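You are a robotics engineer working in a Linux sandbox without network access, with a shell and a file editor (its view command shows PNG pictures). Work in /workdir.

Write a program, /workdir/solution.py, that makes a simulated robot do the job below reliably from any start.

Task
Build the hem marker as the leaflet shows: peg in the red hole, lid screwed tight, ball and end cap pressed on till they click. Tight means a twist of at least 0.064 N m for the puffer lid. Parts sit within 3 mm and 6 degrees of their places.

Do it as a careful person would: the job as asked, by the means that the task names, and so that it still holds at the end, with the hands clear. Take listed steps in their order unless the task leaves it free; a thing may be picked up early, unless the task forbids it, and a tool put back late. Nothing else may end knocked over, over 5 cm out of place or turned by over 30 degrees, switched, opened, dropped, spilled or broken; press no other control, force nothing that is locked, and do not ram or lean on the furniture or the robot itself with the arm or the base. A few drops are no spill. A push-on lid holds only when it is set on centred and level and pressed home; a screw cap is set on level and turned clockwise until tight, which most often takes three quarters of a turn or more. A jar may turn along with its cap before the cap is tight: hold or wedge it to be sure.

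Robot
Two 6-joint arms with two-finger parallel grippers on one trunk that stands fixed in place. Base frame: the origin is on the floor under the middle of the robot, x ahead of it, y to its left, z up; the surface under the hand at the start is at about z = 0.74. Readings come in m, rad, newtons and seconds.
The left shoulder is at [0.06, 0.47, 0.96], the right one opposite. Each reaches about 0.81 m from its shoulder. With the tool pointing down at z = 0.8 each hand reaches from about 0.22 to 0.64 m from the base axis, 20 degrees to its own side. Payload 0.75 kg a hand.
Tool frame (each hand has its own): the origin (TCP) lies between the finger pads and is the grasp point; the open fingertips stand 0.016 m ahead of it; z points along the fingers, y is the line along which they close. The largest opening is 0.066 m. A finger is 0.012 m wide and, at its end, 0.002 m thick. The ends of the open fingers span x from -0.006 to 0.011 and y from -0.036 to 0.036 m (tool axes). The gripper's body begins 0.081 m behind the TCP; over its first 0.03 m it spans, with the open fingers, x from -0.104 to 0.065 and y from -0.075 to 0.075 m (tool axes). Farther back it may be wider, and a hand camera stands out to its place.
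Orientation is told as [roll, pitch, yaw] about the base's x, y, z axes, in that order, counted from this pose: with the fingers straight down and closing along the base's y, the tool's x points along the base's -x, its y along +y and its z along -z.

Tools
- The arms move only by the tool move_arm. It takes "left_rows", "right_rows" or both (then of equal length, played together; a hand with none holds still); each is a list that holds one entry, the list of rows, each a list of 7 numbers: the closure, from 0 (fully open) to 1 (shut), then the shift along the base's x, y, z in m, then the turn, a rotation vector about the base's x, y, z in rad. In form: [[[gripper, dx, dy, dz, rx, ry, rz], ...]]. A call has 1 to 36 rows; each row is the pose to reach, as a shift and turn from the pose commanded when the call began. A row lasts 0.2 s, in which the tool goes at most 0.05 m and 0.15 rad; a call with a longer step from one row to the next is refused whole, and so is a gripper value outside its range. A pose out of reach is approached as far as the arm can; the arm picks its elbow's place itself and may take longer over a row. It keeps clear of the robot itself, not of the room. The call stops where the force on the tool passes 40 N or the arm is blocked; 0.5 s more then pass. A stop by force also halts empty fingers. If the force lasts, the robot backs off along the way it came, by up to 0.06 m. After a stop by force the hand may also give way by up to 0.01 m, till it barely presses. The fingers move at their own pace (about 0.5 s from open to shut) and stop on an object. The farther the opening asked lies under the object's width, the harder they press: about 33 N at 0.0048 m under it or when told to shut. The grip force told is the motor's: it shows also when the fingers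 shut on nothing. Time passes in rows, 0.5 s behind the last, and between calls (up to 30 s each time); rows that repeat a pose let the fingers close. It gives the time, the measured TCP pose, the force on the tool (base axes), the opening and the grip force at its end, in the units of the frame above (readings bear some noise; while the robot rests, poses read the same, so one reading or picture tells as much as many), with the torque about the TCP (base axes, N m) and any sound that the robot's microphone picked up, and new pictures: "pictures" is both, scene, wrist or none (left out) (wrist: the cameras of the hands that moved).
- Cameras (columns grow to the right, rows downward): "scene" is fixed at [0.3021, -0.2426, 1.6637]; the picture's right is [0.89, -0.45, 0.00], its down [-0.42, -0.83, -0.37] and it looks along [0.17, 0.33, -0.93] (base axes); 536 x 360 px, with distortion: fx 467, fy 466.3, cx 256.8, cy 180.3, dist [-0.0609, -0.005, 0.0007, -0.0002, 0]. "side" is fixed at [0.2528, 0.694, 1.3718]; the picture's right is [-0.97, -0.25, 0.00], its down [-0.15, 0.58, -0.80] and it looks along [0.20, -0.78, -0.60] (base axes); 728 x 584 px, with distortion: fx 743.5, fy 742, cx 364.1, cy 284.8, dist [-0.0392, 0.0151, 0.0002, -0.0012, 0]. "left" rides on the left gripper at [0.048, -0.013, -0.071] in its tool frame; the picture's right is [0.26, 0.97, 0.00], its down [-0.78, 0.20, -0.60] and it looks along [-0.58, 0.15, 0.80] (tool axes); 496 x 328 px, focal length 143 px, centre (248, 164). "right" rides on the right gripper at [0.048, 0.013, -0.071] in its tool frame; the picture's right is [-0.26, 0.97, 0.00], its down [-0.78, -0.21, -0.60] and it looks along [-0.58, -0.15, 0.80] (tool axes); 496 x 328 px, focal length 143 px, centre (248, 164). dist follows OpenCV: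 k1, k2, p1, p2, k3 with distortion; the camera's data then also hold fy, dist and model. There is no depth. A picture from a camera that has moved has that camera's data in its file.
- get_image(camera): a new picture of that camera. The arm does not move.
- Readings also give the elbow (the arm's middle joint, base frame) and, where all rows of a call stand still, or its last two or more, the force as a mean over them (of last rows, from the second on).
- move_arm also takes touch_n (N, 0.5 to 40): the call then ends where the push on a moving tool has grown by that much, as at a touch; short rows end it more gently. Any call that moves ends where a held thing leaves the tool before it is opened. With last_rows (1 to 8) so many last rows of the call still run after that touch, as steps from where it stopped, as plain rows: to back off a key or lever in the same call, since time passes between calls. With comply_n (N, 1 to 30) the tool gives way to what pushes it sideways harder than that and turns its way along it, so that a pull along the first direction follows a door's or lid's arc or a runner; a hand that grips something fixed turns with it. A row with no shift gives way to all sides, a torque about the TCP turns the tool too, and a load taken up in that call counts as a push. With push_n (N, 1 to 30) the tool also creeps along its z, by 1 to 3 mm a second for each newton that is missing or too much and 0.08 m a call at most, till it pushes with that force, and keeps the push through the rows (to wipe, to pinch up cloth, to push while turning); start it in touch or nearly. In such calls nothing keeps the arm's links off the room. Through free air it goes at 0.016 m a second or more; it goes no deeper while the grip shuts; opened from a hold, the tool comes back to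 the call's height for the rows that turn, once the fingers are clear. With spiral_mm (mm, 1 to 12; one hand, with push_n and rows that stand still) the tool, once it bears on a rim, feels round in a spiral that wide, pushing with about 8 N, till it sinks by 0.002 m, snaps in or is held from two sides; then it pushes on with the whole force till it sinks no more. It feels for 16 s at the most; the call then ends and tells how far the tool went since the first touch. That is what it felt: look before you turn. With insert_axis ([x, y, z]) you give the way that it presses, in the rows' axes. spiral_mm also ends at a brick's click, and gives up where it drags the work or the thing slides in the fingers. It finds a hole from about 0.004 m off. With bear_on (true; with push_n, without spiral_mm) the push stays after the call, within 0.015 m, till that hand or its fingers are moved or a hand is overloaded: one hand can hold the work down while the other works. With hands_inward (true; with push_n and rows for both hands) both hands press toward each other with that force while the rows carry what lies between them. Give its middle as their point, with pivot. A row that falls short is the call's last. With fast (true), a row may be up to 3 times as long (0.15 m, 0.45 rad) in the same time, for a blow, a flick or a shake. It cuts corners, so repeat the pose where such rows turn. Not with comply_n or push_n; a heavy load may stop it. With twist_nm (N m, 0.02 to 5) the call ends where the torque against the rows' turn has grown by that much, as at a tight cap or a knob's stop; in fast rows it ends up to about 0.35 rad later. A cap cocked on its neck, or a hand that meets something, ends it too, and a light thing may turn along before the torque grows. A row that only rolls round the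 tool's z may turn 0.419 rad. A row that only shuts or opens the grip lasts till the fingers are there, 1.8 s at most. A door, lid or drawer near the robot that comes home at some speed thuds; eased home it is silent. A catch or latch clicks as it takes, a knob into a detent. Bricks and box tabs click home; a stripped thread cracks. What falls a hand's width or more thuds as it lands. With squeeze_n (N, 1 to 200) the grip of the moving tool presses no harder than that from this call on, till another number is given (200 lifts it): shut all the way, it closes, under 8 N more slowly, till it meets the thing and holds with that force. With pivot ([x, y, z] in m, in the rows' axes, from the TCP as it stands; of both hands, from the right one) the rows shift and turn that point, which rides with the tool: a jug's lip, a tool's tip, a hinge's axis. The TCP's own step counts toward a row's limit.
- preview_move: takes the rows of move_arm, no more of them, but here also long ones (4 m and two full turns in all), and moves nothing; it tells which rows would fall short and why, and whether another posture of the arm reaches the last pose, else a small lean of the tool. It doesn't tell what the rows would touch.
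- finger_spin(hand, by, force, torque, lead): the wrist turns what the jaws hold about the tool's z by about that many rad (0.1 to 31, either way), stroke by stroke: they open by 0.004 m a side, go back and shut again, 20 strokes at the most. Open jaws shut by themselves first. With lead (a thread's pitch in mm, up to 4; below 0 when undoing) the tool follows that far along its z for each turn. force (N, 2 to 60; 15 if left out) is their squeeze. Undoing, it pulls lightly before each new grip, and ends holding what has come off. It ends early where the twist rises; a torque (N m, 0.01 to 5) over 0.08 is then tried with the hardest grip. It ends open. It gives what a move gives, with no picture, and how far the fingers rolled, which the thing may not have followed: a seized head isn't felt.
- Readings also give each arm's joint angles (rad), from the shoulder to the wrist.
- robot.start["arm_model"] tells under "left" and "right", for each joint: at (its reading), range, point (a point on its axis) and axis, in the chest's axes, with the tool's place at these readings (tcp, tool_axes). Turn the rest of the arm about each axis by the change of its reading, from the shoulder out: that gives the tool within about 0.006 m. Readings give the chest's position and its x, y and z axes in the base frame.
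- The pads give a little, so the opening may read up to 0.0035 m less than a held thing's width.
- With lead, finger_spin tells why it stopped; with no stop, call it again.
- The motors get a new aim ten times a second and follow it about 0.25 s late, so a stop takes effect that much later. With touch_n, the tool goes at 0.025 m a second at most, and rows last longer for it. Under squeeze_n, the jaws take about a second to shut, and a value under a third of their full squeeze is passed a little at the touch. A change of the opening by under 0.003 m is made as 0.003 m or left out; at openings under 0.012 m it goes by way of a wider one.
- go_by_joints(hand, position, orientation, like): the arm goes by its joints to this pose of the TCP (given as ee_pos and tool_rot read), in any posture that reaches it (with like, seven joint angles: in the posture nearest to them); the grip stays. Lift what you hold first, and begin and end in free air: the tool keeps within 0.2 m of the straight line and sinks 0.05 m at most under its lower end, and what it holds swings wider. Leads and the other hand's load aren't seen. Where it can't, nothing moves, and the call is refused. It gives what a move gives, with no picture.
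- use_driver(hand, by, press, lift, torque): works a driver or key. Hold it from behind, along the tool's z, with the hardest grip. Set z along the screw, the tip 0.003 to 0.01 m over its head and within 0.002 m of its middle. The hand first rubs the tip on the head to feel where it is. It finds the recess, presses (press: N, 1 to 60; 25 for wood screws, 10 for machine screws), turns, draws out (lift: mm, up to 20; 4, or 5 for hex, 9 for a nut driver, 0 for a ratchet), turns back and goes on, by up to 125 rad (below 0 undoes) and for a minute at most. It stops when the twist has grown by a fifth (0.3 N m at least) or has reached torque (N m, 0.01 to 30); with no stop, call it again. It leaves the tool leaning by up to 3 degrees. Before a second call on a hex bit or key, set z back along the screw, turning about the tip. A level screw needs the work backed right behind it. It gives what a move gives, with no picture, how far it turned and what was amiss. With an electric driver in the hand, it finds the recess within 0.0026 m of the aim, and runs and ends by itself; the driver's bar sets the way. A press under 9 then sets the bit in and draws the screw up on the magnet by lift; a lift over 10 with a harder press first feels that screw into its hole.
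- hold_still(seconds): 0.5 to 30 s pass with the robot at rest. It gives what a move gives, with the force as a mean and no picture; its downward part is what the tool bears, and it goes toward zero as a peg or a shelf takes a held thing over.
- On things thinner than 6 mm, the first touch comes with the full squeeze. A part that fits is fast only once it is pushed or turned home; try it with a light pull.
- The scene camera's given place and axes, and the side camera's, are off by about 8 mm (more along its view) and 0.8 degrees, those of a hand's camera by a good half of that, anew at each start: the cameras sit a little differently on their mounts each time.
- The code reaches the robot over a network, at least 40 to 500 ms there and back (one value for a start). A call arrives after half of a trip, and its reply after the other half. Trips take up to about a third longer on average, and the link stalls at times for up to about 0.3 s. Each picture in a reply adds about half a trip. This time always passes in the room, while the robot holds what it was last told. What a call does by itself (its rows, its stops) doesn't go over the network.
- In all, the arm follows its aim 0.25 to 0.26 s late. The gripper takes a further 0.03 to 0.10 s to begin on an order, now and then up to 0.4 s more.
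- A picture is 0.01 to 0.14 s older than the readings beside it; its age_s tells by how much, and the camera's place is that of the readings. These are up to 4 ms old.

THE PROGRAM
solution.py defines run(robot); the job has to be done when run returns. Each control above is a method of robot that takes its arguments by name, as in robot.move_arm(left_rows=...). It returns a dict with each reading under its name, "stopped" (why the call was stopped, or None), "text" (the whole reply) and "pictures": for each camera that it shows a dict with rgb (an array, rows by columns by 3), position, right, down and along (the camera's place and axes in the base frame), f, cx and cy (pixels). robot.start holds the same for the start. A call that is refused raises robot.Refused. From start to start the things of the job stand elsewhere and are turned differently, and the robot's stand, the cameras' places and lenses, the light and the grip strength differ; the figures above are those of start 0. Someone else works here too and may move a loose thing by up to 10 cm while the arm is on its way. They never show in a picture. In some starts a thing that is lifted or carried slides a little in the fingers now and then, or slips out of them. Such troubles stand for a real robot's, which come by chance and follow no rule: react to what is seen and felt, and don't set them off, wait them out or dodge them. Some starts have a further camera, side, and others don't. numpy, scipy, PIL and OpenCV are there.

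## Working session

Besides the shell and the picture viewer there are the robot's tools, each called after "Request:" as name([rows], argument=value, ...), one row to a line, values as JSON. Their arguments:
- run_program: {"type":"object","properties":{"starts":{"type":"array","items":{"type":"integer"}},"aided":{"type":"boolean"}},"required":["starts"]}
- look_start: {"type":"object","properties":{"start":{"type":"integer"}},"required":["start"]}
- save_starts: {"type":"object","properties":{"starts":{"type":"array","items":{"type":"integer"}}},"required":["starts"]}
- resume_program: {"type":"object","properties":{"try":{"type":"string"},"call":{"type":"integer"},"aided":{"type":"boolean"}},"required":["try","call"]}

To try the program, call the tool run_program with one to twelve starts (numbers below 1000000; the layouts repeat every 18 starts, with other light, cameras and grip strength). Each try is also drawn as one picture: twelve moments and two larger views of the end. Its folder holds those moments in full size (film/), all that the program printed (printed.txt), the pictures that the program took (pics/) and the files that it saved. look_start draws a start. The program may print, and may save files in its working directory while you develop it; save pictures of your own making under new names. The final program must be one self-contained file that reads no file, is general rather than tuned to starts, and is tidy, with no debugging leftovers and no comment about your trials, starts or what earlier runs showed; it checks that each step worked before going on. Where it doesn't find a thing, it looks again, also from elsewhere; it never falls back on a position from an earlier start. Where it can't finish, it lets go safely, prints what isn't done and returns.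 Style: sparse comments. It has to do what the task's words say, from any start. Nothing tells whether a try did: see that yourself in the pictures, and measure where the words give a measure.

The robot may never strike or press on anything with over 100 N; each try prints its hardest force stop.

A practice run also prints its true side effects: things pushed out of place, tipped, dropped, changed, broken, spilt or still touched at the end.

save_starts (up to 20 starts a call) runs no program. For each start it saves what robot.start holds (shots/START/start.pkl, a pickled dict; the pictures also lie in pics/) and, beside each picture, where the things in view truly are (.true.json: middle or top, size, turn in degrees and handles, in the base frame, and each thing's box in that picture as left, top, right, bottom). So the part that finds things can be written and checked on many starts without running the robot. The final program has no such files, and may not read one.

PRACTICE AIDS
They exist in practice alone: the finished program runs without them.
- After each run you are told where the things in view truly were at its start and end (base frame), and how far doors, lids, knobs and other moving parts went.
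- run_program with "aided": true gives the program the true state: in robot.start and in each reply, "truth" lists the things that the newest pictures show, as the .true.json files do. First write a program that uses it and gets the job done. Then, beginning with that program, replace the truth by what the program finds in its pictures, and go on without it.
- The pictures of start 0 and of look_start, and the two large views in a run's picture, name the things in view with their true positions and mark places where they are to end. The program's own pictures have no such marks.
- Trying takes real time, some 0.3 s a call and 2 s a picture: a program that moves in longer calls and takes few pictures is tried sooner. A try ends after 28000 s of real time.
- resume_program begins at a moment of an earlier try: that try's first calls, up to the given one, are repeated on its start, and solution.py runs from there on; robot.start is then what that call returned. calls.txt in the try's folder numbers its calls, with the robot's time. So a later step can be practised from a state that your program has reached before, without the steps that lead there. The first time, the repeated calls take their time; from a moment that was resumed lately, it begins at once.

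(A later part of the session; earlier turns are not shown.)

```bash
cd /workdir; cat src/a_geometry.py src/b_shapes.py
```

```text
from contextlib import suppress

import cv2
import numpy as np
from scipy.ndimage import distance_transform_edt
from scipy.sparse.csgraph import dijkstra
from scipy.spatial import ConvexHull

cv2.setNumThreads(1)

MM = 1e-3
DEG = np.pi / 180
EX, EY, EZ = np.eye(3)
TABLE = 0.74


class Trouble(Exception):
    pass


# ---------------------------------------------------------------- geometry

def unit(v):
    return np.asarray(v, float) / np.linalg.norm(v)


def norm(v):
    return np.linalg.norm(v, axis=-1)


def ramp(x, lo, hi):
    return np.clip((x - lo) / (hi - lo), 0, 1)


def skew(v):
    return np.array([[0, -v[2], v[1]], [v[2], 0, -v[0]], [-v[1], v[0], 0]])


def turn(v):
    return cv2.Rodrigues(np.asarray(v, float))[0]


def rotvec(R):
    v = np.array([R[2, 1] - R[1, 2], R[0, 2] - R[2, 0], R[1, 0] - R[0, 1]]) / 2
    s, c = np.linalg.norm(v), (R[0, 0] + R[1, 1] + R[2, 2] - 1) / 2
    if c < -0.999:
        return cv2.Rodrigues(np.ascontiguousarray(R))[0].ravel()
    return v * (np.arctan2(s, c) / s) if s > 1e-9 else v


def frame(p=(0, 0, 0), R=None):
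    T = np.eye(4)
    T[:3, 3] = p
    if R is not None:
        T[:3, :3] = R
    return T


def about(axis, angle):
    """Poses that turn by each angle about a coordinate axis."""
    angle = np.asarray(angle, float)
    T = np.zeros(angle.shape + (4, 4))
    i, j = (axis + 1) % 3, (axis + 2) % 3
    T[..., axis, axis] = T[..., 3, 3] = 1
    T[..., i, i] = T[..., j, j] = np.cos(angle)
    T[..., j, i] = np.sin(angle)
    T[..., i, j] = -T[..., j, i]
    return T


def at(x, y, z):
    return frame(np.array([x, y, z]) * MM)


def inv(T):
    return frame(-T[:3, :3].T @ T[:3, 3], T[:3, :3].T)


def apply(T, X):
    return np.asarray(X) @ T[:3, :3].T + T[:3, 3]


def nudge(T, xi):
    return T @ frame(xi[:3], turn(xi[3:]))


def gap(A, B):
    D = inv(A) @ B
    return np.r_[D[:3, 3], rotvec(D[:3, :3])]


def offset(A, B):
    """The shift and turn from A to B in the base's axes."""
    return np.r_[B[:3, 3] - A[:3, 3], rotvec(B[:3, :3] @ A[:3, :3].T)]


def blend(A, B, t):
    return nudge(A, gap(A, B) * t)


def shifted(T, d):
    T = np.array(T)
    T[..., :3, 3] += d
    return T


def turned(T, v, pivot):
    R = turn(v)
    return frame(pivot - R @ pivot, R) @ T


def heading(v):
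    return np.arctan2(v[1], v[0])


def wrap(a):
    return (a + np.pi) % (2 * np.pi) - np.pi


def swing(a, b):
    """The smallest rotation that takes direction a to direction b."""
    n = np.cross(a, b)
    s = np.linalg.norm(n)
    if s < 1e-9:
        return np.eye(3) if a @ b > 0 else turn(np.pi * unit(np.cross(a, np.roll(a, 1) + (0.1, 0.2, 0.3))))
    return turn(n / s * np.arctan2(s, a @ b))


class Solid:
    """A convex piece of a shape."""

    def __init__(self, points, colour, creases=True, outlined=True):
        self.points, self.colour = np.asarray(points, float), colour
        hull = ConvexHull(self.points)
        normals = hull.equations[:, :3]
        self.planes = hull.equations[np.unique(hull.equations.round(6) + 0.0, axis=0, return_index=True)[1]]
        face, k = np.nonzero(hull.neighbors > np.arange(len(normals))[:, None])
        n1, n2 = normals[face], normals[hull.neighbors[face, k]]
        bend = (n1 * n2).sum(1)
        keep = (bend < 0.9999) & outlined
        self.ends = np.c_[hull.simplices[face, (k + 1) % 3], hull.simplices[face, (k + 2) % 3]][keep]
        self.n1, self.n2, self.sharp = n1[keep], n2[keep], (bend[keep] < 0.6) & creases
        self.centre = (self.points.min(0) + self.points.max(0)) / 2
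        self.radius, self.volume = norm(self.points - self.centre).max(), hull.volume

    def edges(self, eye):
        """Vertex pairs of the edges that face the eye, and which of them are outline."""
        to_eye = eye - self.points[self.ends[:, 0]]
        f1, f2 = (self.n1 * to_eye).sum(1) > 0, (self.n2 * to_eye).sum(1) > 0
        use = (f1 != f2) | (self.sharp & f1)
        return self.ends[use], (f1 != f2)[use]

    def hides(self, eye, X, grow):
        """Which of the points X lie behind or in this solid, seen from the eye."""
        ray = X - eye
        t = np.clip(ray @ (self.centre - eye) / (ray * ray).sum(1), 0, 1)
        near = np.linalg.norm(eye + ray * t[:, None] - self.centre, axis=1) < self.radius + 2 * max(grow, 0)
        if near.any():
            room = grow - self.planes[:, :3] @ eye - self.planes[:, 3]
            rate = ray[near] @ self.planes[:, :3].T
            cross = room / np.where(np.abs(rate) < 1e-12, 1e-12, rate)
            enter = np.where(rate < 0, cross, 0).max(1)
            near[near] = enter < np.where(rate >= 0, cross, 1).min(1).clip(max=1)
        return near

    def distance(self, X):
        return (X @ self.planes[:, :3].T + self.planes[:, 3]).max(1)


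class Mark:
    """A closed line on a flat face: a label's border or the rim of a hole."""

    def __init__(self, points, normal, colour=None):
        self.points, self.normal, self.colour = np.asarray(points, float), np.asarray(normal, float), colour
        self.centre = self.points.mean(0)
        self.radius = norm(self.points - self.centre).max()
        n = np.arange(len(self.points))
        self.ends = np.c_[n, np.roll(n, -1)]

    def edges(self, eye):
        facing = self.normal @ unit(eye - self.centre) > 0.25
        ends = self.ends if facing else self.ends[:0]
        return ends, np.full(len(ends), self.colour is not None)


class Bulk:
    """The distance field of a shape, for keeping clear of it."""

    def __init__(self, shape, cell=1.5 * MM, pad=24 * MM):
        self.shape, self.cell, self.pad = shape, cell, pad
        solids = [piece for piece in shape if isinstance(piece, Solid)]
        self.corners = np.vstack([solid.points for solid in solids])
        self.centre = (self.corners.min(0) + self.corners.max(0)) / 2
        self.radius = norm(self.corners - self.centre).max()
        self.origin = self.corners.min(0) - pad
        inside = np.zeros(np.ceil((np.ptp(self.corners, axis=0) + 2 * pad) / cell).astype(int) + 1, bool)
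        for solid in solids:
            lo, hi = self.cells(solid.points.min(0)), self.cells(solid.points.max(0)) + 1
            for layer in np.mgrid[tuple(map(slice, lo, hi))].reshape(3, hi[0] - lo[0], -1).transpose(1, 2, 0):
                inside[tuple(layer.T)] |= solid.distance(self.origin + layer * cell) < cell / 4
        self.field = ((distance_transform_edt(~inside) - distance_transform_edt(inside) + inside - 0.25) * cell).astype(np.float32)

    def cells(self, X):
        return ((X - self.origin) / self.cell + 0.5).astype(int)

    def distance(self, X):
        return self.field.take(np.ravel_multi_index(self.cells(X).T, self.field.shape, mode='clip'))

    def skin(self, spacing):
        points = np.vstack([self.corners, self.origin + np.argwhere(np.abs(self.field) < self.cell / 2) * self.cell])
        points = points[self.distance(points) > -self.cell]
        return points[np.unique(np.floor(points / spacing), axis=0, return_index=True)[1]]


def hull(points, colour='black', **options):
    return Solid(np.array(points) * MM, colour, **options)


def box(x, y, z, colour='black', **options):
    return hull([(a, b, c) for a in x for b in y for c in z], colour, **options)


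def circle(r, z, n=24):
    a = (np.arange(n) + 0.5) * 2 * np.pi / n
    r = r * (1 + (np.pi / n) ** 2 / 3)
    return np.c_[r * np.cos(a), r * np.sin(a), np.full(n, z)] * MM


def lathe(profile, colour, n=24, **options):
    return Solid(np.vstack([circle(r, z, n) for r, z in profile]), colour, **options)


def oblong(x, y, z, colour=None):
    return Mark(np.array([(x[0], y[0], z), (x[1], y[0], z), (x[1], y[1], z), (x[0], y[1], z)]) * MM, EZ, colour)


def both(v, mid=0.0):
    return mid - v, mid + v


# ---------------------------------------------------------------- shapes (mm)

class Kind:
    """A part: its shape, the ways to hold it and the ways it can lie."""

    def __init__(self, colour, shape, holds=(), round_=False, cell=1.6 * MM, slants=(0,)):
        self.colour, self.shape, self.round, self.slants = colour, shape, round_, np.array(slants) * DEG
        self.bulk = Bulk(shape, cell, 20 * MM + 3 * cell)
        self.skin = self.bulk.skin(5 * cell)
        solids = [piece for piece in shape if isinstance(piece, Solid)]
        self.weight_centre = np.average([s.centre for s in solids], axis=0, weights=[s.volume for s in solids])
        self.rests = self.resting_poses()
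        self.grasps = [g for hold in holds for g in self.grasps_of(*hold)]

    def resting_poses(self):
        planes = Solid(self.bulk.corners, None).planes
        height = -planes[:, :3] @ self.weight_centre - planes[:, 3]
        under = self.weight_centre + planes[:, :3] * height[:, None]
        downs = []
        for n in planes[(under @ planes[:, :3].T + planes[:, 3]).max(1) < 1e-6, :3]:
            n = np.array([np.hypot(*n[:2]), 0, n[2]]) if self.round else n
            if all(n @ known < 0.99 for known in downs):
                downs.append(n)
        return [self.laid(frame(R=swing(n, -EZ))) for n in sorted(downs, key=lambda n: n[2])]

    def rest(self, up):
        return max(self.rests, key=lambda T: T[2, :3] @ up)

    def laid(self, T):
        """The pose T moved up or down until the part touches the table."""
        return shifted(T, EZ * (TABLE - apply(T, self.bulk.corners)[:, 2].min()))

    def steadiness(self, T):
        """The slope on which it would tip over, lying like T."""
        X = apply(T, self.bulk.corners) - apply(T, self.weight_centre)
        feet = X[X[:, 2] < X[:, 2].min() + 0.1 * MM]
        return (feet @ circle(1 / MM, 0).T).max(0).min() / -feet[0, 2]

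    def alike(self, T, count=18):
        """The poses that look like T and may differ in how the part can be taken from the table."""
        if not self.round:
            return T[None]
        if abs(T[2, 2]) > 0.95:
            return T @ about(2, np.arange(count) * 2 * np.pi / count)
        return T @ about(2, heading(T[2]) + np.r_[self.slants, self.slants + np.pi])

    def grasps_of(self, point, across, width, cost=0.0, fits=True):
        point, y, width = np.array(point) * MM, unit(across), width * MM
        for lean in np.arange(0, 181 if self.round else 360, 12) * DEG:
            z = turn(y * lean) @ unit(y * y[2] - EZ)
            for roll in (1, -1):
                for depth in (12, 7):
                    T = frame(point, np.c_[np.cross(y, z) * roll, y * roll, z]) @ at(-3, 0, -depth)
                    shut, wide = (self.bulk.distance(apply(T, hand_points(w))).min() for w in (width, width + 12 * MM))
                    if shut > -1.6 * MM and wide > 2.5 * MM:
                        yield Grasp(T, width, point, cost + 0.04 * (depth - 7), fits)


class Grasp:
    def __init__(self, T, width, point, cost, fits):
        self.T, self.width, self.point, self.cost, self.fits = T, width, point, cost, fits


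def finger_shape(side):
    def face(*points):
        return [(x, (17 - z) * 0.1, z) for x, z in points]

    def piece(points):
        return hull(np.array(points) * (1, side, 1), creases=False)

    knuckle = [(17 + 9.6 * np.cos(a), -50.1 + 9.6 * np.sin(a)) for a in np.arange(16) * np.pi / 8]
    return [piece(face((-1.9, 16.2), (7.8, 16), (-20.6, -55.6), (-26.8, -53.9))
                  + [(-1.9, 2.4, 16.2), (-20.6, 27, -55.6), (-26.8, 27, -53.9), (-12.3, 23.4, -34.7), (-20, 23.4, -34.7)]),
            piece(face((8, 16.2), (-1.9, 16.2), (10.5, -43.7), (18.7, -36.8))
                  + [(8, 2.4, 16.2), (-1.9, 2.4, 16.2), (18.7, 25.6, -36.8), (10.5, 25.6, -43.7)]),
            piece(face(*knuckle) + [(x, 27, z) for x, z in knuckle]),
            piece([(x, y, z) for x in (-19.2, 18.9) for y in (8, 27) for z in (-55.6, -82)])]


def screw_holes(side):
    ring = circle(1.1, 0, 12)[:, [0, 2, 1]]
    return [Mark((ring + np.array([x, 7.95, -62.2]) * MM) * (1, side, 1), -side * EY, 'void') for x in (-12.2, 0, 12.1)]


def palm_shape():
    return [hull([(x, y * w, z) for x in both(23) for y in (-1, 1) for w, z in ((75, -81), (75, -100), (36, -135))]),
            box(both(24), both(30), (-165, -110)), box(both(28), both(28), (-225, -160)),
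            hull([(x, y, z) for y in both(24) for x, z in ((-106, -117), (-93, -93), (-50, -116), (-63, -141))]),
            box((-60, -20), both(14), (-140, -118)), box((44, 65), both(23), (-90, -68)),
            hull([(x, y * w, z) for y in (-1, 1) for x, w, z in ((50, 17, -76), (50, 17, -86), (18, 4, -90), (18, 4, -100))])]


def hand_points(width):
    return np.vstack([PALM_SKIN, FINGER_SKIN + EY * width / 2, (FINGER_SKIN + EY * width / 2) * (1, -1, 1)])


FINGERS = {side: Bulk(finger_shape(side)) for side in (1, -1)}
PALM = Bulk(palm_shape(), 4 * MM, 40 * MM)
FOREARM = Bulk([box((-40, 320), both(35), both(35))], 7 * MM, 50 * MM)
UPPER_ARM = [box((0, 340), both(45), both(65))]
PALM_SKIN, FOREARM_SKIN = PALM.skin(20 * MM), FOREARM.skin(45 * MM)
FINGER_SKIN = np.vstack([[p for p in FINGERS[1].skin(4 * MM) if p[2] > -2 * MM],
                         [p for p in FINGERS[1].skin(11 * MM) if p[2] <= -2 * MM]])
HAND_MARGIN = np.clip(-0.1 * hand_points(0)[:, 2], 0, 10 * MM)


def make_kinds():
    def hole(r, z, colour=None):
        return Mark(circle(r, 0, 16)[:, [0, 2, 1]] + np.array([0, -5.8, z]) * MM, -EY, colour)

    plate = [(x * (50.2 + 14.8 * np.cos(a)), y * (30.2 + 14.8 * np.sin(a)), z)
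             for x in (-1, 1) for y in (-1, 1) for a in np.linspace(0, np.pi / 2, 5) for z in (0, 4.2)]
    bulb = [(20.3 * np.sin(a), 31.2 - 21.4 * np.cos(a)) for a in np.linspace(0.15, np.pi - 0.15, 16)]
    return {
        'leaflet': Kind('white', [
            hull([(x, y, z) for y in both(210) for x, z in ((0, 3.5), (5, 0), (193, 262), (188, 265))], 'white'),
            hull([(x, y, z) for y in both(195) for x, z in ((10, 0), (193, 0), (193, 255))], 'white', outlined=False)], cell=6 * MM),
        'foot': Kind('navy', [
            hull(plate, 'navy'), box(both(60.2), both(40.2), (3.2, 14.1), 'navy'), box(both(14.9, -20), both(11), (14.1, 39), 'navy'),
            oblong(both(10, -20), both(6), 39), oblong(both(25.2, 28), both(8.2, -22), 14.1, 'wood')],
            [((-20, 0, 27), EX, 30), ((-20, 0, 27), EY, 22)], cell=2 * MM),
        'rest': Kind('wood', [
            box(both(18), both(60), (0, 3), 'wood'), box(both(18), (-55, -43), (3, 14), 'wood'), box(both(18), (43, 55), (3, 14), 'wood')], cell=2 * MM),
        'rule': Kind('wood', [
            box(both(9.9), both(5.8), (0, 190.3), 'wood'), lathe([(2.8, 189), (2.8, 198)], 'brass', 12),
            hole(2.6, 49.1), hole(2.6, 74.1), hole(2.6, 99.1), hole(5.75, 74.1, 'red')],
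            [((0, 0, 95), EX, 20), ((0, 0, 80), EX, 20, 0.2), ((0, 0, 110), EX, 20, 0.3), ((0, 0, 95), EY, 12, 0.3)]),
        'peg': Kind('red', [
            lathe([(7.7, 0), (7.7, 12)], 'red'), lathe([(4, 11), (4, 18.1)], 'steel', 16),
            lathe([(2.4, 17), (2.4, 40.8), (1.4, 42.3)], 'steel', 12, creases=False)],
            [((0, 0, 8.5), EY, 15.6)], True),
        'slider': Kind('black', [
            box(both(13.7), both(9.6), (0, 41.4)), box(both(18.2, 58.1), both(18.2), (0, 19.3)), box((12.7, 41), both(5), (0.2, 15)),
            oblong(both(10.2), both(6.15), 41.4), oblong(both(15.3, 58.1), both(15.3), 19.3)],
            [((4, 0, 26), EY, 19.2), ((0, 0, 30), EX, 27.4, 0.2), ((52, 0, 11), EY, 36.4, 0.6)]),
        'puffer': Kind('white', [
            box(both(14.8), both(14.8), (0, 34.4), 'white'), lathe([(10.9, 33.4), (10.9, 43.4)], 'white'), Mark(circle(8.2, 43.4), EZ),
            hull([(x, s * y, z) for x, y in ((14.3, 3.3), (35.9, 10.8)) for s in (-1, 1) for z in (25.5, 30.1)], 'brass')],
            [((0, 0, 29), EY, 29.6)] + [((0, 0, 42), (1, y, 0), 21.8, 1.0) for y in (0, 1, -1)]),
        'cartridge': Kind('sky', [lathe([(5.9, 0), (7.15, 2), (7.15, 40.8), (5.3, 43.4)], 'sky', creases=False)],
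            [((0, 0, 38), EY, 14.3), ((0, 0, 22), EY, 14.3, 0.2, False)], True),
        'lid': Kind('black', [lathe([(15, 0), (15, 18.3)], 'black', 32), lathe([(3.1, 17), (3.1, 28)], 'brass', 12, creases=False)],
            [((0, 0, 12.5), EY, 30)], True),
        'ball': Kind('orange', [
            lathe(bulb, 'orange', 32, creases=False), lathe([(8.55, 1), (8.55, 14)], 'orange', creases=False),
            lathe([(9.3, 0), (9.3, 3.4)], 'orange', creases=False)],
            [((0, 0, 31), (0, 1, z), 41, 1.2 * abs(z)) for z in (0, 0.8, -0.8)], True, slants=(0, 20, -20, 38, -38)),
        'cap': Kind('brass', [lathe([(10.7, 0), (10.7, 11.9), (7, 13.7), (3, 14.6)], 'brass', creases=False)],
            [((0, 0, 8.5), EY, 21.4)], True)}
```

```bash
cd /workdir; cat src/c_vision.py src/d_kinematics.py
```

```text
# ---------------------------------------------------------------- pictures

TABLE_RGB = np.array([105., 121., 109.])


def sample(image, uv):
    flat = np.asarray(uv, np.float32).reshape(-1, 2)
    pad = 256 - len(flat) % 256
    grid = np.vstack([flat, np.zeros((pad, 2), np.float32)]).reshape(-1, 256, 2)
    out = cv2.remap(image, grid, None, cv2.INTER_LINEAR, borderMode=cv2.BORDER_REPLICATE)
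    return out.reshape((-1,) + image.shape[2:])[:len(flat)].reshape(np.shape(uv)[:-1] + image.shape[2:])


def camera_pose(picture):
    u, _, vt = np.linalg.svd(np.array([picture[k] for k in ('right', 'down', 'along')], float).T)
    return frame(picture['position'], u @ vt)


class Body:
    """A shape that rides on a node; one that is not fitted only hides others."""

    def __init__(self, shape, node, local=np.eye(4), fitted=True, grow=0.3 * MM):
        self.shape, self.node, self.local, self.fitted, self.grow = shape, node, local, fitted, grow

    def world(self):
        return self.node.world() @ self.local


class Sight:
    """How bodies should show in a camera."""

    def __init__(self, picture, camera, bodies):
        self.f = np.array([picture['f'], picture.get('fy', picture['f'])], float)
        self.c = np.array([picture['cx'], picture['cy']], float) - 0.5
        self.camera, self.bodies, self.size = camera, bodies, np.array(np.shape(picture['rgb'])[1::-1])

    def pixels(self, Xc):
        return Xc[..., :2] / np.maximum(Xc[..., 2:], 1e-4) * self.f + self.c

    def project(self, X):
        return self.pixels(apply(inv(self.camera.world()), X))

    def inside(self, uv, border=3):
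        return ((uv > border) & (uv < self.size - 1 - border)).all(-1)

    def unexplained(self):
        """1 where no known body covers the picture."""
        mask, to_camera = np.ones(self.size[::-1], np.uint8), inv(self.camera.world())
        for body in self.bodies:
            for piece in body.shape:
                Xc = apply(to_camera @ body.world(), piece.points)
                if Xc[:, 2].min() > 0.01:
                    cv2.fillConvexPoly(mask, cv2.convexHull(self.pixels(Xc).round().astype(np.int32)), 0)
        return cv2.erode(mask, np.ones((3, 3)))

    def outlines(self, mover=None, only=None):
        """The visible outlines of all fitted bodies, or of those that a given node moves in the picture."""
        eye, screens = self.camera.world()[:3, 3], []
        for body in self.bodies:
            T = body.world()
            screens += [(body, piece, inv(T), apply(T, piece.centre) - eye) for piece in body.shape if isinstance(piece, Solid)]
        rays, radii = np.array([s[3] for s in screens]), np.array([s[1].radius + 2 * s[0].grow for s in screens])
        found = []
        for body in self.bodies:
            if not body.fitted or only and body.node not in only or mover and body.node.rides_on(mover) == self.camera.rides_on(mover):
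                continue
            outline = Outline(self, body.shape, body.world(), body)
            if outline.weight.sum() >= 4:
                X = apply(body.world(), outline.X)
                middle = X.mean(0) - eye
                apart = np.arccos(np.clip(rays @ unit(middle) / norm(rays), -1, 1))
                near = (apart < half_angle(radii, rays) + half_angle(norm(X - X.mean(0)).max(), middle))
                seen = np.ones(len(X), bool)
                for k in np.nonzero(near & (norm(rays) - radii < norm(X - eye).max()))[0]:
                    owner, piece, N, _ = screens[k]
                    hidden = piece.hides(apply(N, eye), apply(N, X), -0.1 * MM if owner is body else owner.grow)
                    seen &= ~hidden | (owner is body and outline.piece == body.shape.index(piece))
                outline.keep(seen)
            if outline.weight.sum() >= 4:
                found.append(outline)
        return found


class View(Sight):
    """A picture, undistorted and balanced on the green table."""

    def __init__(self, picture, camera, bodies, table):
        super().__init__(picture, camera, bodies)
        rgb = np.asarray(picture['rgb'])[..., :3].astype(np.float32)
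        if picture.get('dist') is not None:
            K = np.array([[self.f[0], 0, self.c[0]], [0, self.f[1], self.c[1]], [0, 0, 1]])
            rgb = cv2.undistort(rgb, K, np.asarray(picture['dist'], float))
        Xc = apply(inv(camera.world()), table)
        uv = self.pixels(Xc)
        u, v = uv[self.inside(uv) & (Xc[:, 2] > 0.03)].astype(int).T
        bare = rgb[v, u][self.unexplained()[v, u] > 0]
        if len(bare) > 150:
            camera.gain = (TABLE_RGB / np.median(bare + 1, axis=0)).astype(np.float32)
        self.rgb, self.glare = rgb * camera.gain, ramp(rgb[..., :2].min(2), 225, 248)
        soft = cv2.GaussianBlur(self.rgb, (0, 0), 0.6) + 8
        self.light = np.log(soft.sum(2) / np.float32(TABLE_RGB.sum() + 24))
        self.red, self.blue = np.log(soft[..., 0] / soft[..., 1]), np.log(soft[..., 2] / soft[..., 1])
        self.maps = {}
        sums = cv2.blur(cv2.blur(np.dstack([self.like('table') * self.light, self.like('table')]), (31, 31)), (31, 31))
        self.light -= sums[..., 0] / (sums[..., 1] + 0.03)

    def like(self, colour):
        """How well each pixel fits a colour, from 0 to 1."""
        if colour not in self.maps:
            l, a, b = self.light, self.red, self.blue
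            self.maps[colour] = {
                'table': lambda: ramp(np.hypot(a + 0.14, b + 0.11), 0.14, 0.08) * ramp(l, -1.1, -0.8),
                'navy': lambda: ramp(b, 0.0, 0.16) * ramp(a, -0.04, -0.14),
                'sky': lambda: ramp(b, 0.04, 0.24) * ramp(a, -0.22, -0.34) * ramp(l, -0.65, -0.35),
                'wood': lambda: ramp(a, -0.04, 0.12) * ramp(a, 0.55, 0.4) * ramp(b, -0.12, -0.3),
                'brass': lambda: np.maximum(ramp(a, -0.06, 0.1) * ramp(a, 0.6, 0.45) * ramp(b, -0.15, -0.45), 0.7 * self.glare),
                'red': lambda: ramp(a, 0.05, 0.45) * ramp(b + 0.5 * a, -0.2, 0.0),
                'orange': lambda: ramp(a, 0.15, 0.55) * ramp(b, 0.0, -0.18),
                'white': lambda: np.maximum(ramp(np.hypot(a, b) - 0.25 * l.clip(0.1), 0.11, 0.03) * ramp(l, -0.5, -0.15), 0.7 * self.glare),
                'steel': lambda: ramp(np.hypot(a, b), 0.14, 0.06),
                'void': lambda: ramp(cv2.medianBlur((l * 60 + 160).clip(0, 255).astype(np.uint8), 21) / 60 - 160 / 60 - l, 0.08, 0.4),
                'black': lambda: ramp(l, -0.15, -0.45) * ramp(np.hypot(a, b) + 0.1 * l, 0.13, 0.06),
            }[colour]().astype(np.float32)
        return self.maps[colour]


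def half_angle(radius, ray):
    return np.where(radius < norm(ray), np.arcsin(np.minimum(radius / norm(ray), 1)), np.pi)


class Outline:
    """Points along the edges of a shape as a view should show them, and where they are found."""

    def __init__(self, view, shape, T, body=None, spacing=2.0):
        self.view, self.shape, self.body = view, shape, body
        M = inv(view.camera.world()) @ T
        eye, edges = inv(M)[:3, 3], []
        for k, piece in enumerate(shape):
            ends, rim = piece.edges(eye)
            edges.append(np.c_[piece.points[ends].reshape(-1, 6), np.tile([*piece.centre, k], (len(rim), 1)), rim])
        edges = np.vstack(edges)
        a, b = apply(M, edges[:, :3]), apply(M, edges[:, 3:6])
        length = norm(view.pixels(a) - view.pixels(b))
        count = np.where(np.maximum(a[:, 2], b[:, 2]) > 0.01, np.clip(np.round(length / spacing), 1, 70), 0).astype(int)
        i = np.repeat(np.arange(len(edges)), count)
        t = (np.arange(len(i)) - np.repeat(np.cumsum(count) - count, count) + 0.5) / count[i]
        self.along = edges[i, 3:6] - edges[i, :3]
        self.X = edges[i, :3] + self.along * t[:, None]
        self.inward, self.piece, self.rim = edges[i, 6:9] - self.X, edges[i, 9].astype(int), edges[i, 10] > 0
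        self.weight = np.minimum(length[i] / count[i] / spacing, 1)
        self.place(T)
        self.target, self.trust, self.noise = self.uv, np.zeros(len(i)), 1.0
        self.keep((self.depth > 0.015) & view.inside(self.uv))

    def keep(self, which):
        for name in ('X', 'along', 'inward', 'piece', 'rim', 'weight', 'uv', 'depth', 'normal', 'target', 'trust'):
            setattr(self, name, getattr(self, name)[which])

    def place(self, T):
        M = inv(self.view.camera.world()) @ T
        Xc = apply(M, np.array([self.X, self.X + self.along * 1e-3, self.X + self.inward * 1e-3]))
        self.uv, along, inward = self.view.pixels(Xc)
        normal = (along - self.uv)[:, ::-1] * (1, -1) / (norm(along - self.uv)[:, None] + 1e-12)
        self.normal = normal * np.where((normal * (inward - self.uv)).sum(1) > 0, -1, 1)[:, None]
        self.depth = Xc[0, :, 2]

    def contrast(self, uv, reach=1.4, which=slice(None)):
        """At places uv (points by candidates by 2): how much more of its colour lies inside than outside."""
        out = np.zeros(uv.shape[:2], np.float32)
        colours, rim = np.array([str(piece.colour) for piece in self.shape])[self.piece[which]], self.rim[which]
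        for colour in set(colours[rim]):
            i = rim & (colours == colour)
            step, like = self.normal[which][i, None] * reach, self.view.like(colour)
            out[i] = sample(like, uv[i] - step) - sample(like, uv[i] + step)
        return out

    def sparse(self, most=120):
        pick = np.nonzero(self.rim)[0]
        return pick[::len(pick) // most + 1]

    def slide(self, radius):
        """Finds the shift of the whole outline in the picture that fits its colours best."""
        pick, step = self.sparse(), max(1.0, radius / 12)
        self.trust, self.noise = np.zeros(len(self.X)), 2 + step
        if self.weight[pick].sum() < 3:
            return 0.0
        g = np.arange(-np.ceil(radius / step), np.ceil(radius / step) + 0.1) * step
        shifts = np.stack(np.meshgrid(g, g), -1).reshape(-1, 2)
        fit = self.weight[pick] @ self.contrast(self.uv[pick, None] + shifts, 1.0 + 0.6 * step, pick) / self.weight[pick].sum()
        best = np.argmax(fit * (1 - 0.15 * (shifts ** 2).sum(1) / radius ** 2))
        self.target = self.uv + shifts[best]
        self.trust[pick] = self.weight[pick] * ramp(fit[best], 0.08, 0.25)
        return float(fit[best])

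    def snap(self, radius):
        """Finds for each point the nearest fitting edge in the picture."""
        s = np.arange(-radius - 1, radius + 1.01, 0.5)
        line = self.uv[:, None] + self.normal[:, None] * s[:, None]
        side = self.normal[:, None, ::-1] * (0.7, -0.7)
        rgb = (sample(self.view.rgb, line + side) + sample(self.view.rgb, line - side)) / 2
        slope = norm(rgb[:, 2:] - rgb[:, :-2])
        before, mid, after = slope[:, :-2], slope[:, 1:-1], slope[:, 2:]
        s = s[2:-2]
        strength = ramp(mid / (rgb[:, 2:-2].mean(2) + 25), 0.03, 0.22) * (mid >= before) * (mid > after)
        match = np.where(self.rim[:, None], 0.35 + 0.65 * ramp(self.contrast(line[:, 2:-2]), -0.05, 0.45), 0.7)
        worth = np.sqrt(strength) * match
        i, k = np.arange(len(line)), np.argmax(worth * np.exp(-0.7 * (s / radius) ** 2), axis=1)
        bend = np.minimum(before + after - 2 * mid, -1e-6)[i, k]
        self.target = self.uv + self.normal * (s[k] + 0.25 * np.clip((before - after)[i, k] / bend, -2, 2))[:, None]
        self.trust, self.noise = self.weight * worth[i, k], 0.7

    def misses(self):
        """The misses along the normals in pixels, and their change with a twist of the body about its origin."""
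        view, C, T = self.view, self.view.camera.world(), self.body.world()
        Xc = apply(inv(C) @ T, self.X)
        g = self.normal * view.f / Xc[:, 2:]
        g = np.c_[g, -(g * Xc[:, :2]).sum(1) / Xc[:, 2]] @ C[:3, :3].T
        return ((view.pixels(Xc) - self.target) * self.normal).sum(1), np.c_[g, np.cross(self.X @ T[:3, :3].T, g)]

    def twist(self):
        origin = self.body.world()[:3, 3]
        return self.body.node.twist(origin) - self.view.camera.twist(origin)

    def doubt(self, cover):
        """By how many pixels the outline may be off."""
        J, G = self.misses()[1], self.twist()
        return np.sqrt(((J @ (G @ cover @ G.T)) * J).sum(1).max())

    def evidence(self, tolerance):
        """What the targets tell of the twist, allowing that the outline is a little swollen or displaced."""
        miss, J = self.misses()
        w = self.trust / (1 + (miss / tolerance) ** 2) ** 2 / self.noise ** 2 / (1 + self.trust.sum() / 200)
        slack = np.hypot(0.2 * self.noise, 0.1 * MM * self.view.f[0] / self.depth.mean())
        J = np.c_[J, self.rim * 1.5, self.normal]
        H, e = J.T @ (J * w[:, None]), J.T @ (w * miss)
        K = H[:6, 6:] @ np.linalg.inv(H[6:, 6:] + np.eye(3) / slack ** 2)
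        return H[:6, :6] - K @ H[6:, :6], e[:6] - K @ e[6:]

    def quality(self):
        """The share of the outline that lies on an edge of the picture."""
        hit = (np.abs(self.misses()[0]) < 0.9) & (self.trust > 0.25 * self.weight)
        share = self.weight * np.where(self.rim, 1, 0.3)
        return float(share @ hit / share.sum())


# ---------------------------------------------------------------- kinematics

JOINTS = [0, 1, 3, 4, 5, 6]
JOINT_AXES = (2, 1, 1, 0, 1, 0)
DOWN = np.diag([-1., 1., -1.])
FLANGE = frame(R=np.array([[0., 0, 1], [0, 1, 0], [-1, 0, 0]]))


def read_pose(reply, side):
    roll, pitch, yaw = reply[side + '_tool_rot']
    return frame(reply[side + '_ee_pos'], (about(2, yaw) @ about(1, pitch) @ about(0, roll))[:3, :3] @ DOWN)


def told_pose(T):
    M = T[:3, :3] @ DOWN
    angles = [np.arctan2(M[2, 1], M[2, 2]), np.arctan2(-M[2, 0], np.hypot(*M[2, 1:])), heading(M[:, 0])]
    return {'position': T[:3, 3].tolist(), 'orientation': [float(a) for a in angles]}


class Kinematics:
    """An arm as its motors report it. Angles: azimuth, shoulder, elbow, forearm roll, wrist bend, hand roll."""

    def __init__(self, start, side):
        model, chest = start['arm_model'][side], np.round(start['chest position'], 2)
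        point = np.array(model['point'])[JOINTS] + chest
        tool = frame(np.array(model['tcp']) + chest, np.array(model['tool_axes']).T)
        self.shoulder = point[1]
        self.upper, self.fore, self.hand = np.linalg.norm(np.diff([*point[[1, 2, 4]], tool[:3, 3]], axis=0), axis=1)
        at = np.array(model['at'])[JOINTS]
        q = self.solve(tool)[0]
        if at[4] < 0:
            q = self.flipped(q)
        self.sign = np.sign((self.axes(self.links(q)) * np.array(model['axis'])[JOINTS]).sum(1))
        self.zero = wrap(q - self.sign * at)
        self.limits = np.sort(self.zero + self.sign * np.array(model['range'])[JOINTS].T, axis=0)

    @staticmethod
    def flipped(q):
        return np.r_[q[:3], wrap(q[3] + np.pi), -q[4], wrap(q[5] + np.pi)]

    def links(self, q):
        """The frames of the six links and of the tool."""
        q = np.asarray(q, float)
        T, out = frame(self.shoulder), []
        for k, length in enumerate((0, 0, self.upper, 0, self.fore, 0)):
            T = T @ frame((length, 0, 0)) @ about(JOINT_AXES[k], q[..., k])
            out.append(T)
        return np.stack(out + [T @ frame((self.hand, 0, 0)) @ FLANGE], -3)

    def tool(self, q):
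        return self.links(q)[..., 6, :, :]

    @staticmethod
    def axes(links):
        return links[range(6), :3, JOINT_AXES]

    def jacobian(self, q):
        links = self.links(q)
        axes = self.axes(links)
        return np.vstack([np.cross(axes, links[6, :3, 3] - links[:6, :3, 3]).T, axes.T])

    def solve(self, T):
        """Angles for tool poses, elbow up and wrist bent forward, and the wrist's distance from the shoulder."""
        d = T[..., :3, 3] - self.hand * T[..., :3, 2] - self.shoulder
        a, b, r = self.upper, self.fore, np.linalg.norm(d, axis=-1)
        azimuth = np.arctan2(d[..., 1], d[..., 0])
        shoulder = -np.arcsin(d[..., 2] / r) - np.arccos(np.clip((a * a + r * r - b * b) / (2 * a * r), -1, 1))
        elbow = np.arccos(np.clip((r * r - a * a - b * b) / (2 * a * b), -1, 1))
        M = about(1, -shoulder - elbow) @ about(2, -azimuth) @ T @ FLANGE.T
        return np.stack([azimuth, shoulder, elbow, np.arctan2(M[..., 1, 0], -M[..., 2, 0]),
                         np.arccos(np.clip(M[..., 0, 0], -1, 1)), np.arctan2(M[..., 0, 1], M[..., 0, 2])], -1), r

    def read(self, reply, side):
        """The angles that agree best with the joint readings and the tool pose reading."""
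        q = self.zero + self.sign * np.array(reply[side + '_joint angles'])[JOINTS]
        weight = 1 / np.array([0.12 * MM] * 3 + [0.9e-3] * 3)
        J = self.jacobian(q) * weight[:, None]
        miss = offset(self.tool(q), read_pose(reply, side)) * weight
        return q + np.linalg.solve(J.T @ J + np.eye(6) / 0.6e-3 ** 2, J.T @ miss)

    def load(self, q):
        """Roughly the torques that the arm's weight puts on its joints."""
        links = self.links(q)
        axes, torque = self.axes(links), np.zeros(6)
        for k, mass, at in ((1, 0.8, (0.2, 0, 0)), (2, 0.73, (0.19, 0, 0)), (4, 0.11, (0.03, 0, 0)), (6, 0.7, (-0.01, 0, -0.1))):
            n = min(k + 1, 6)
            torque[:n] += (axes[:n] * np.cross(apply(links[k], at) - links[:n, :3, 3], -9.81 * mass * EZ)).sum(1)
        return torque
```

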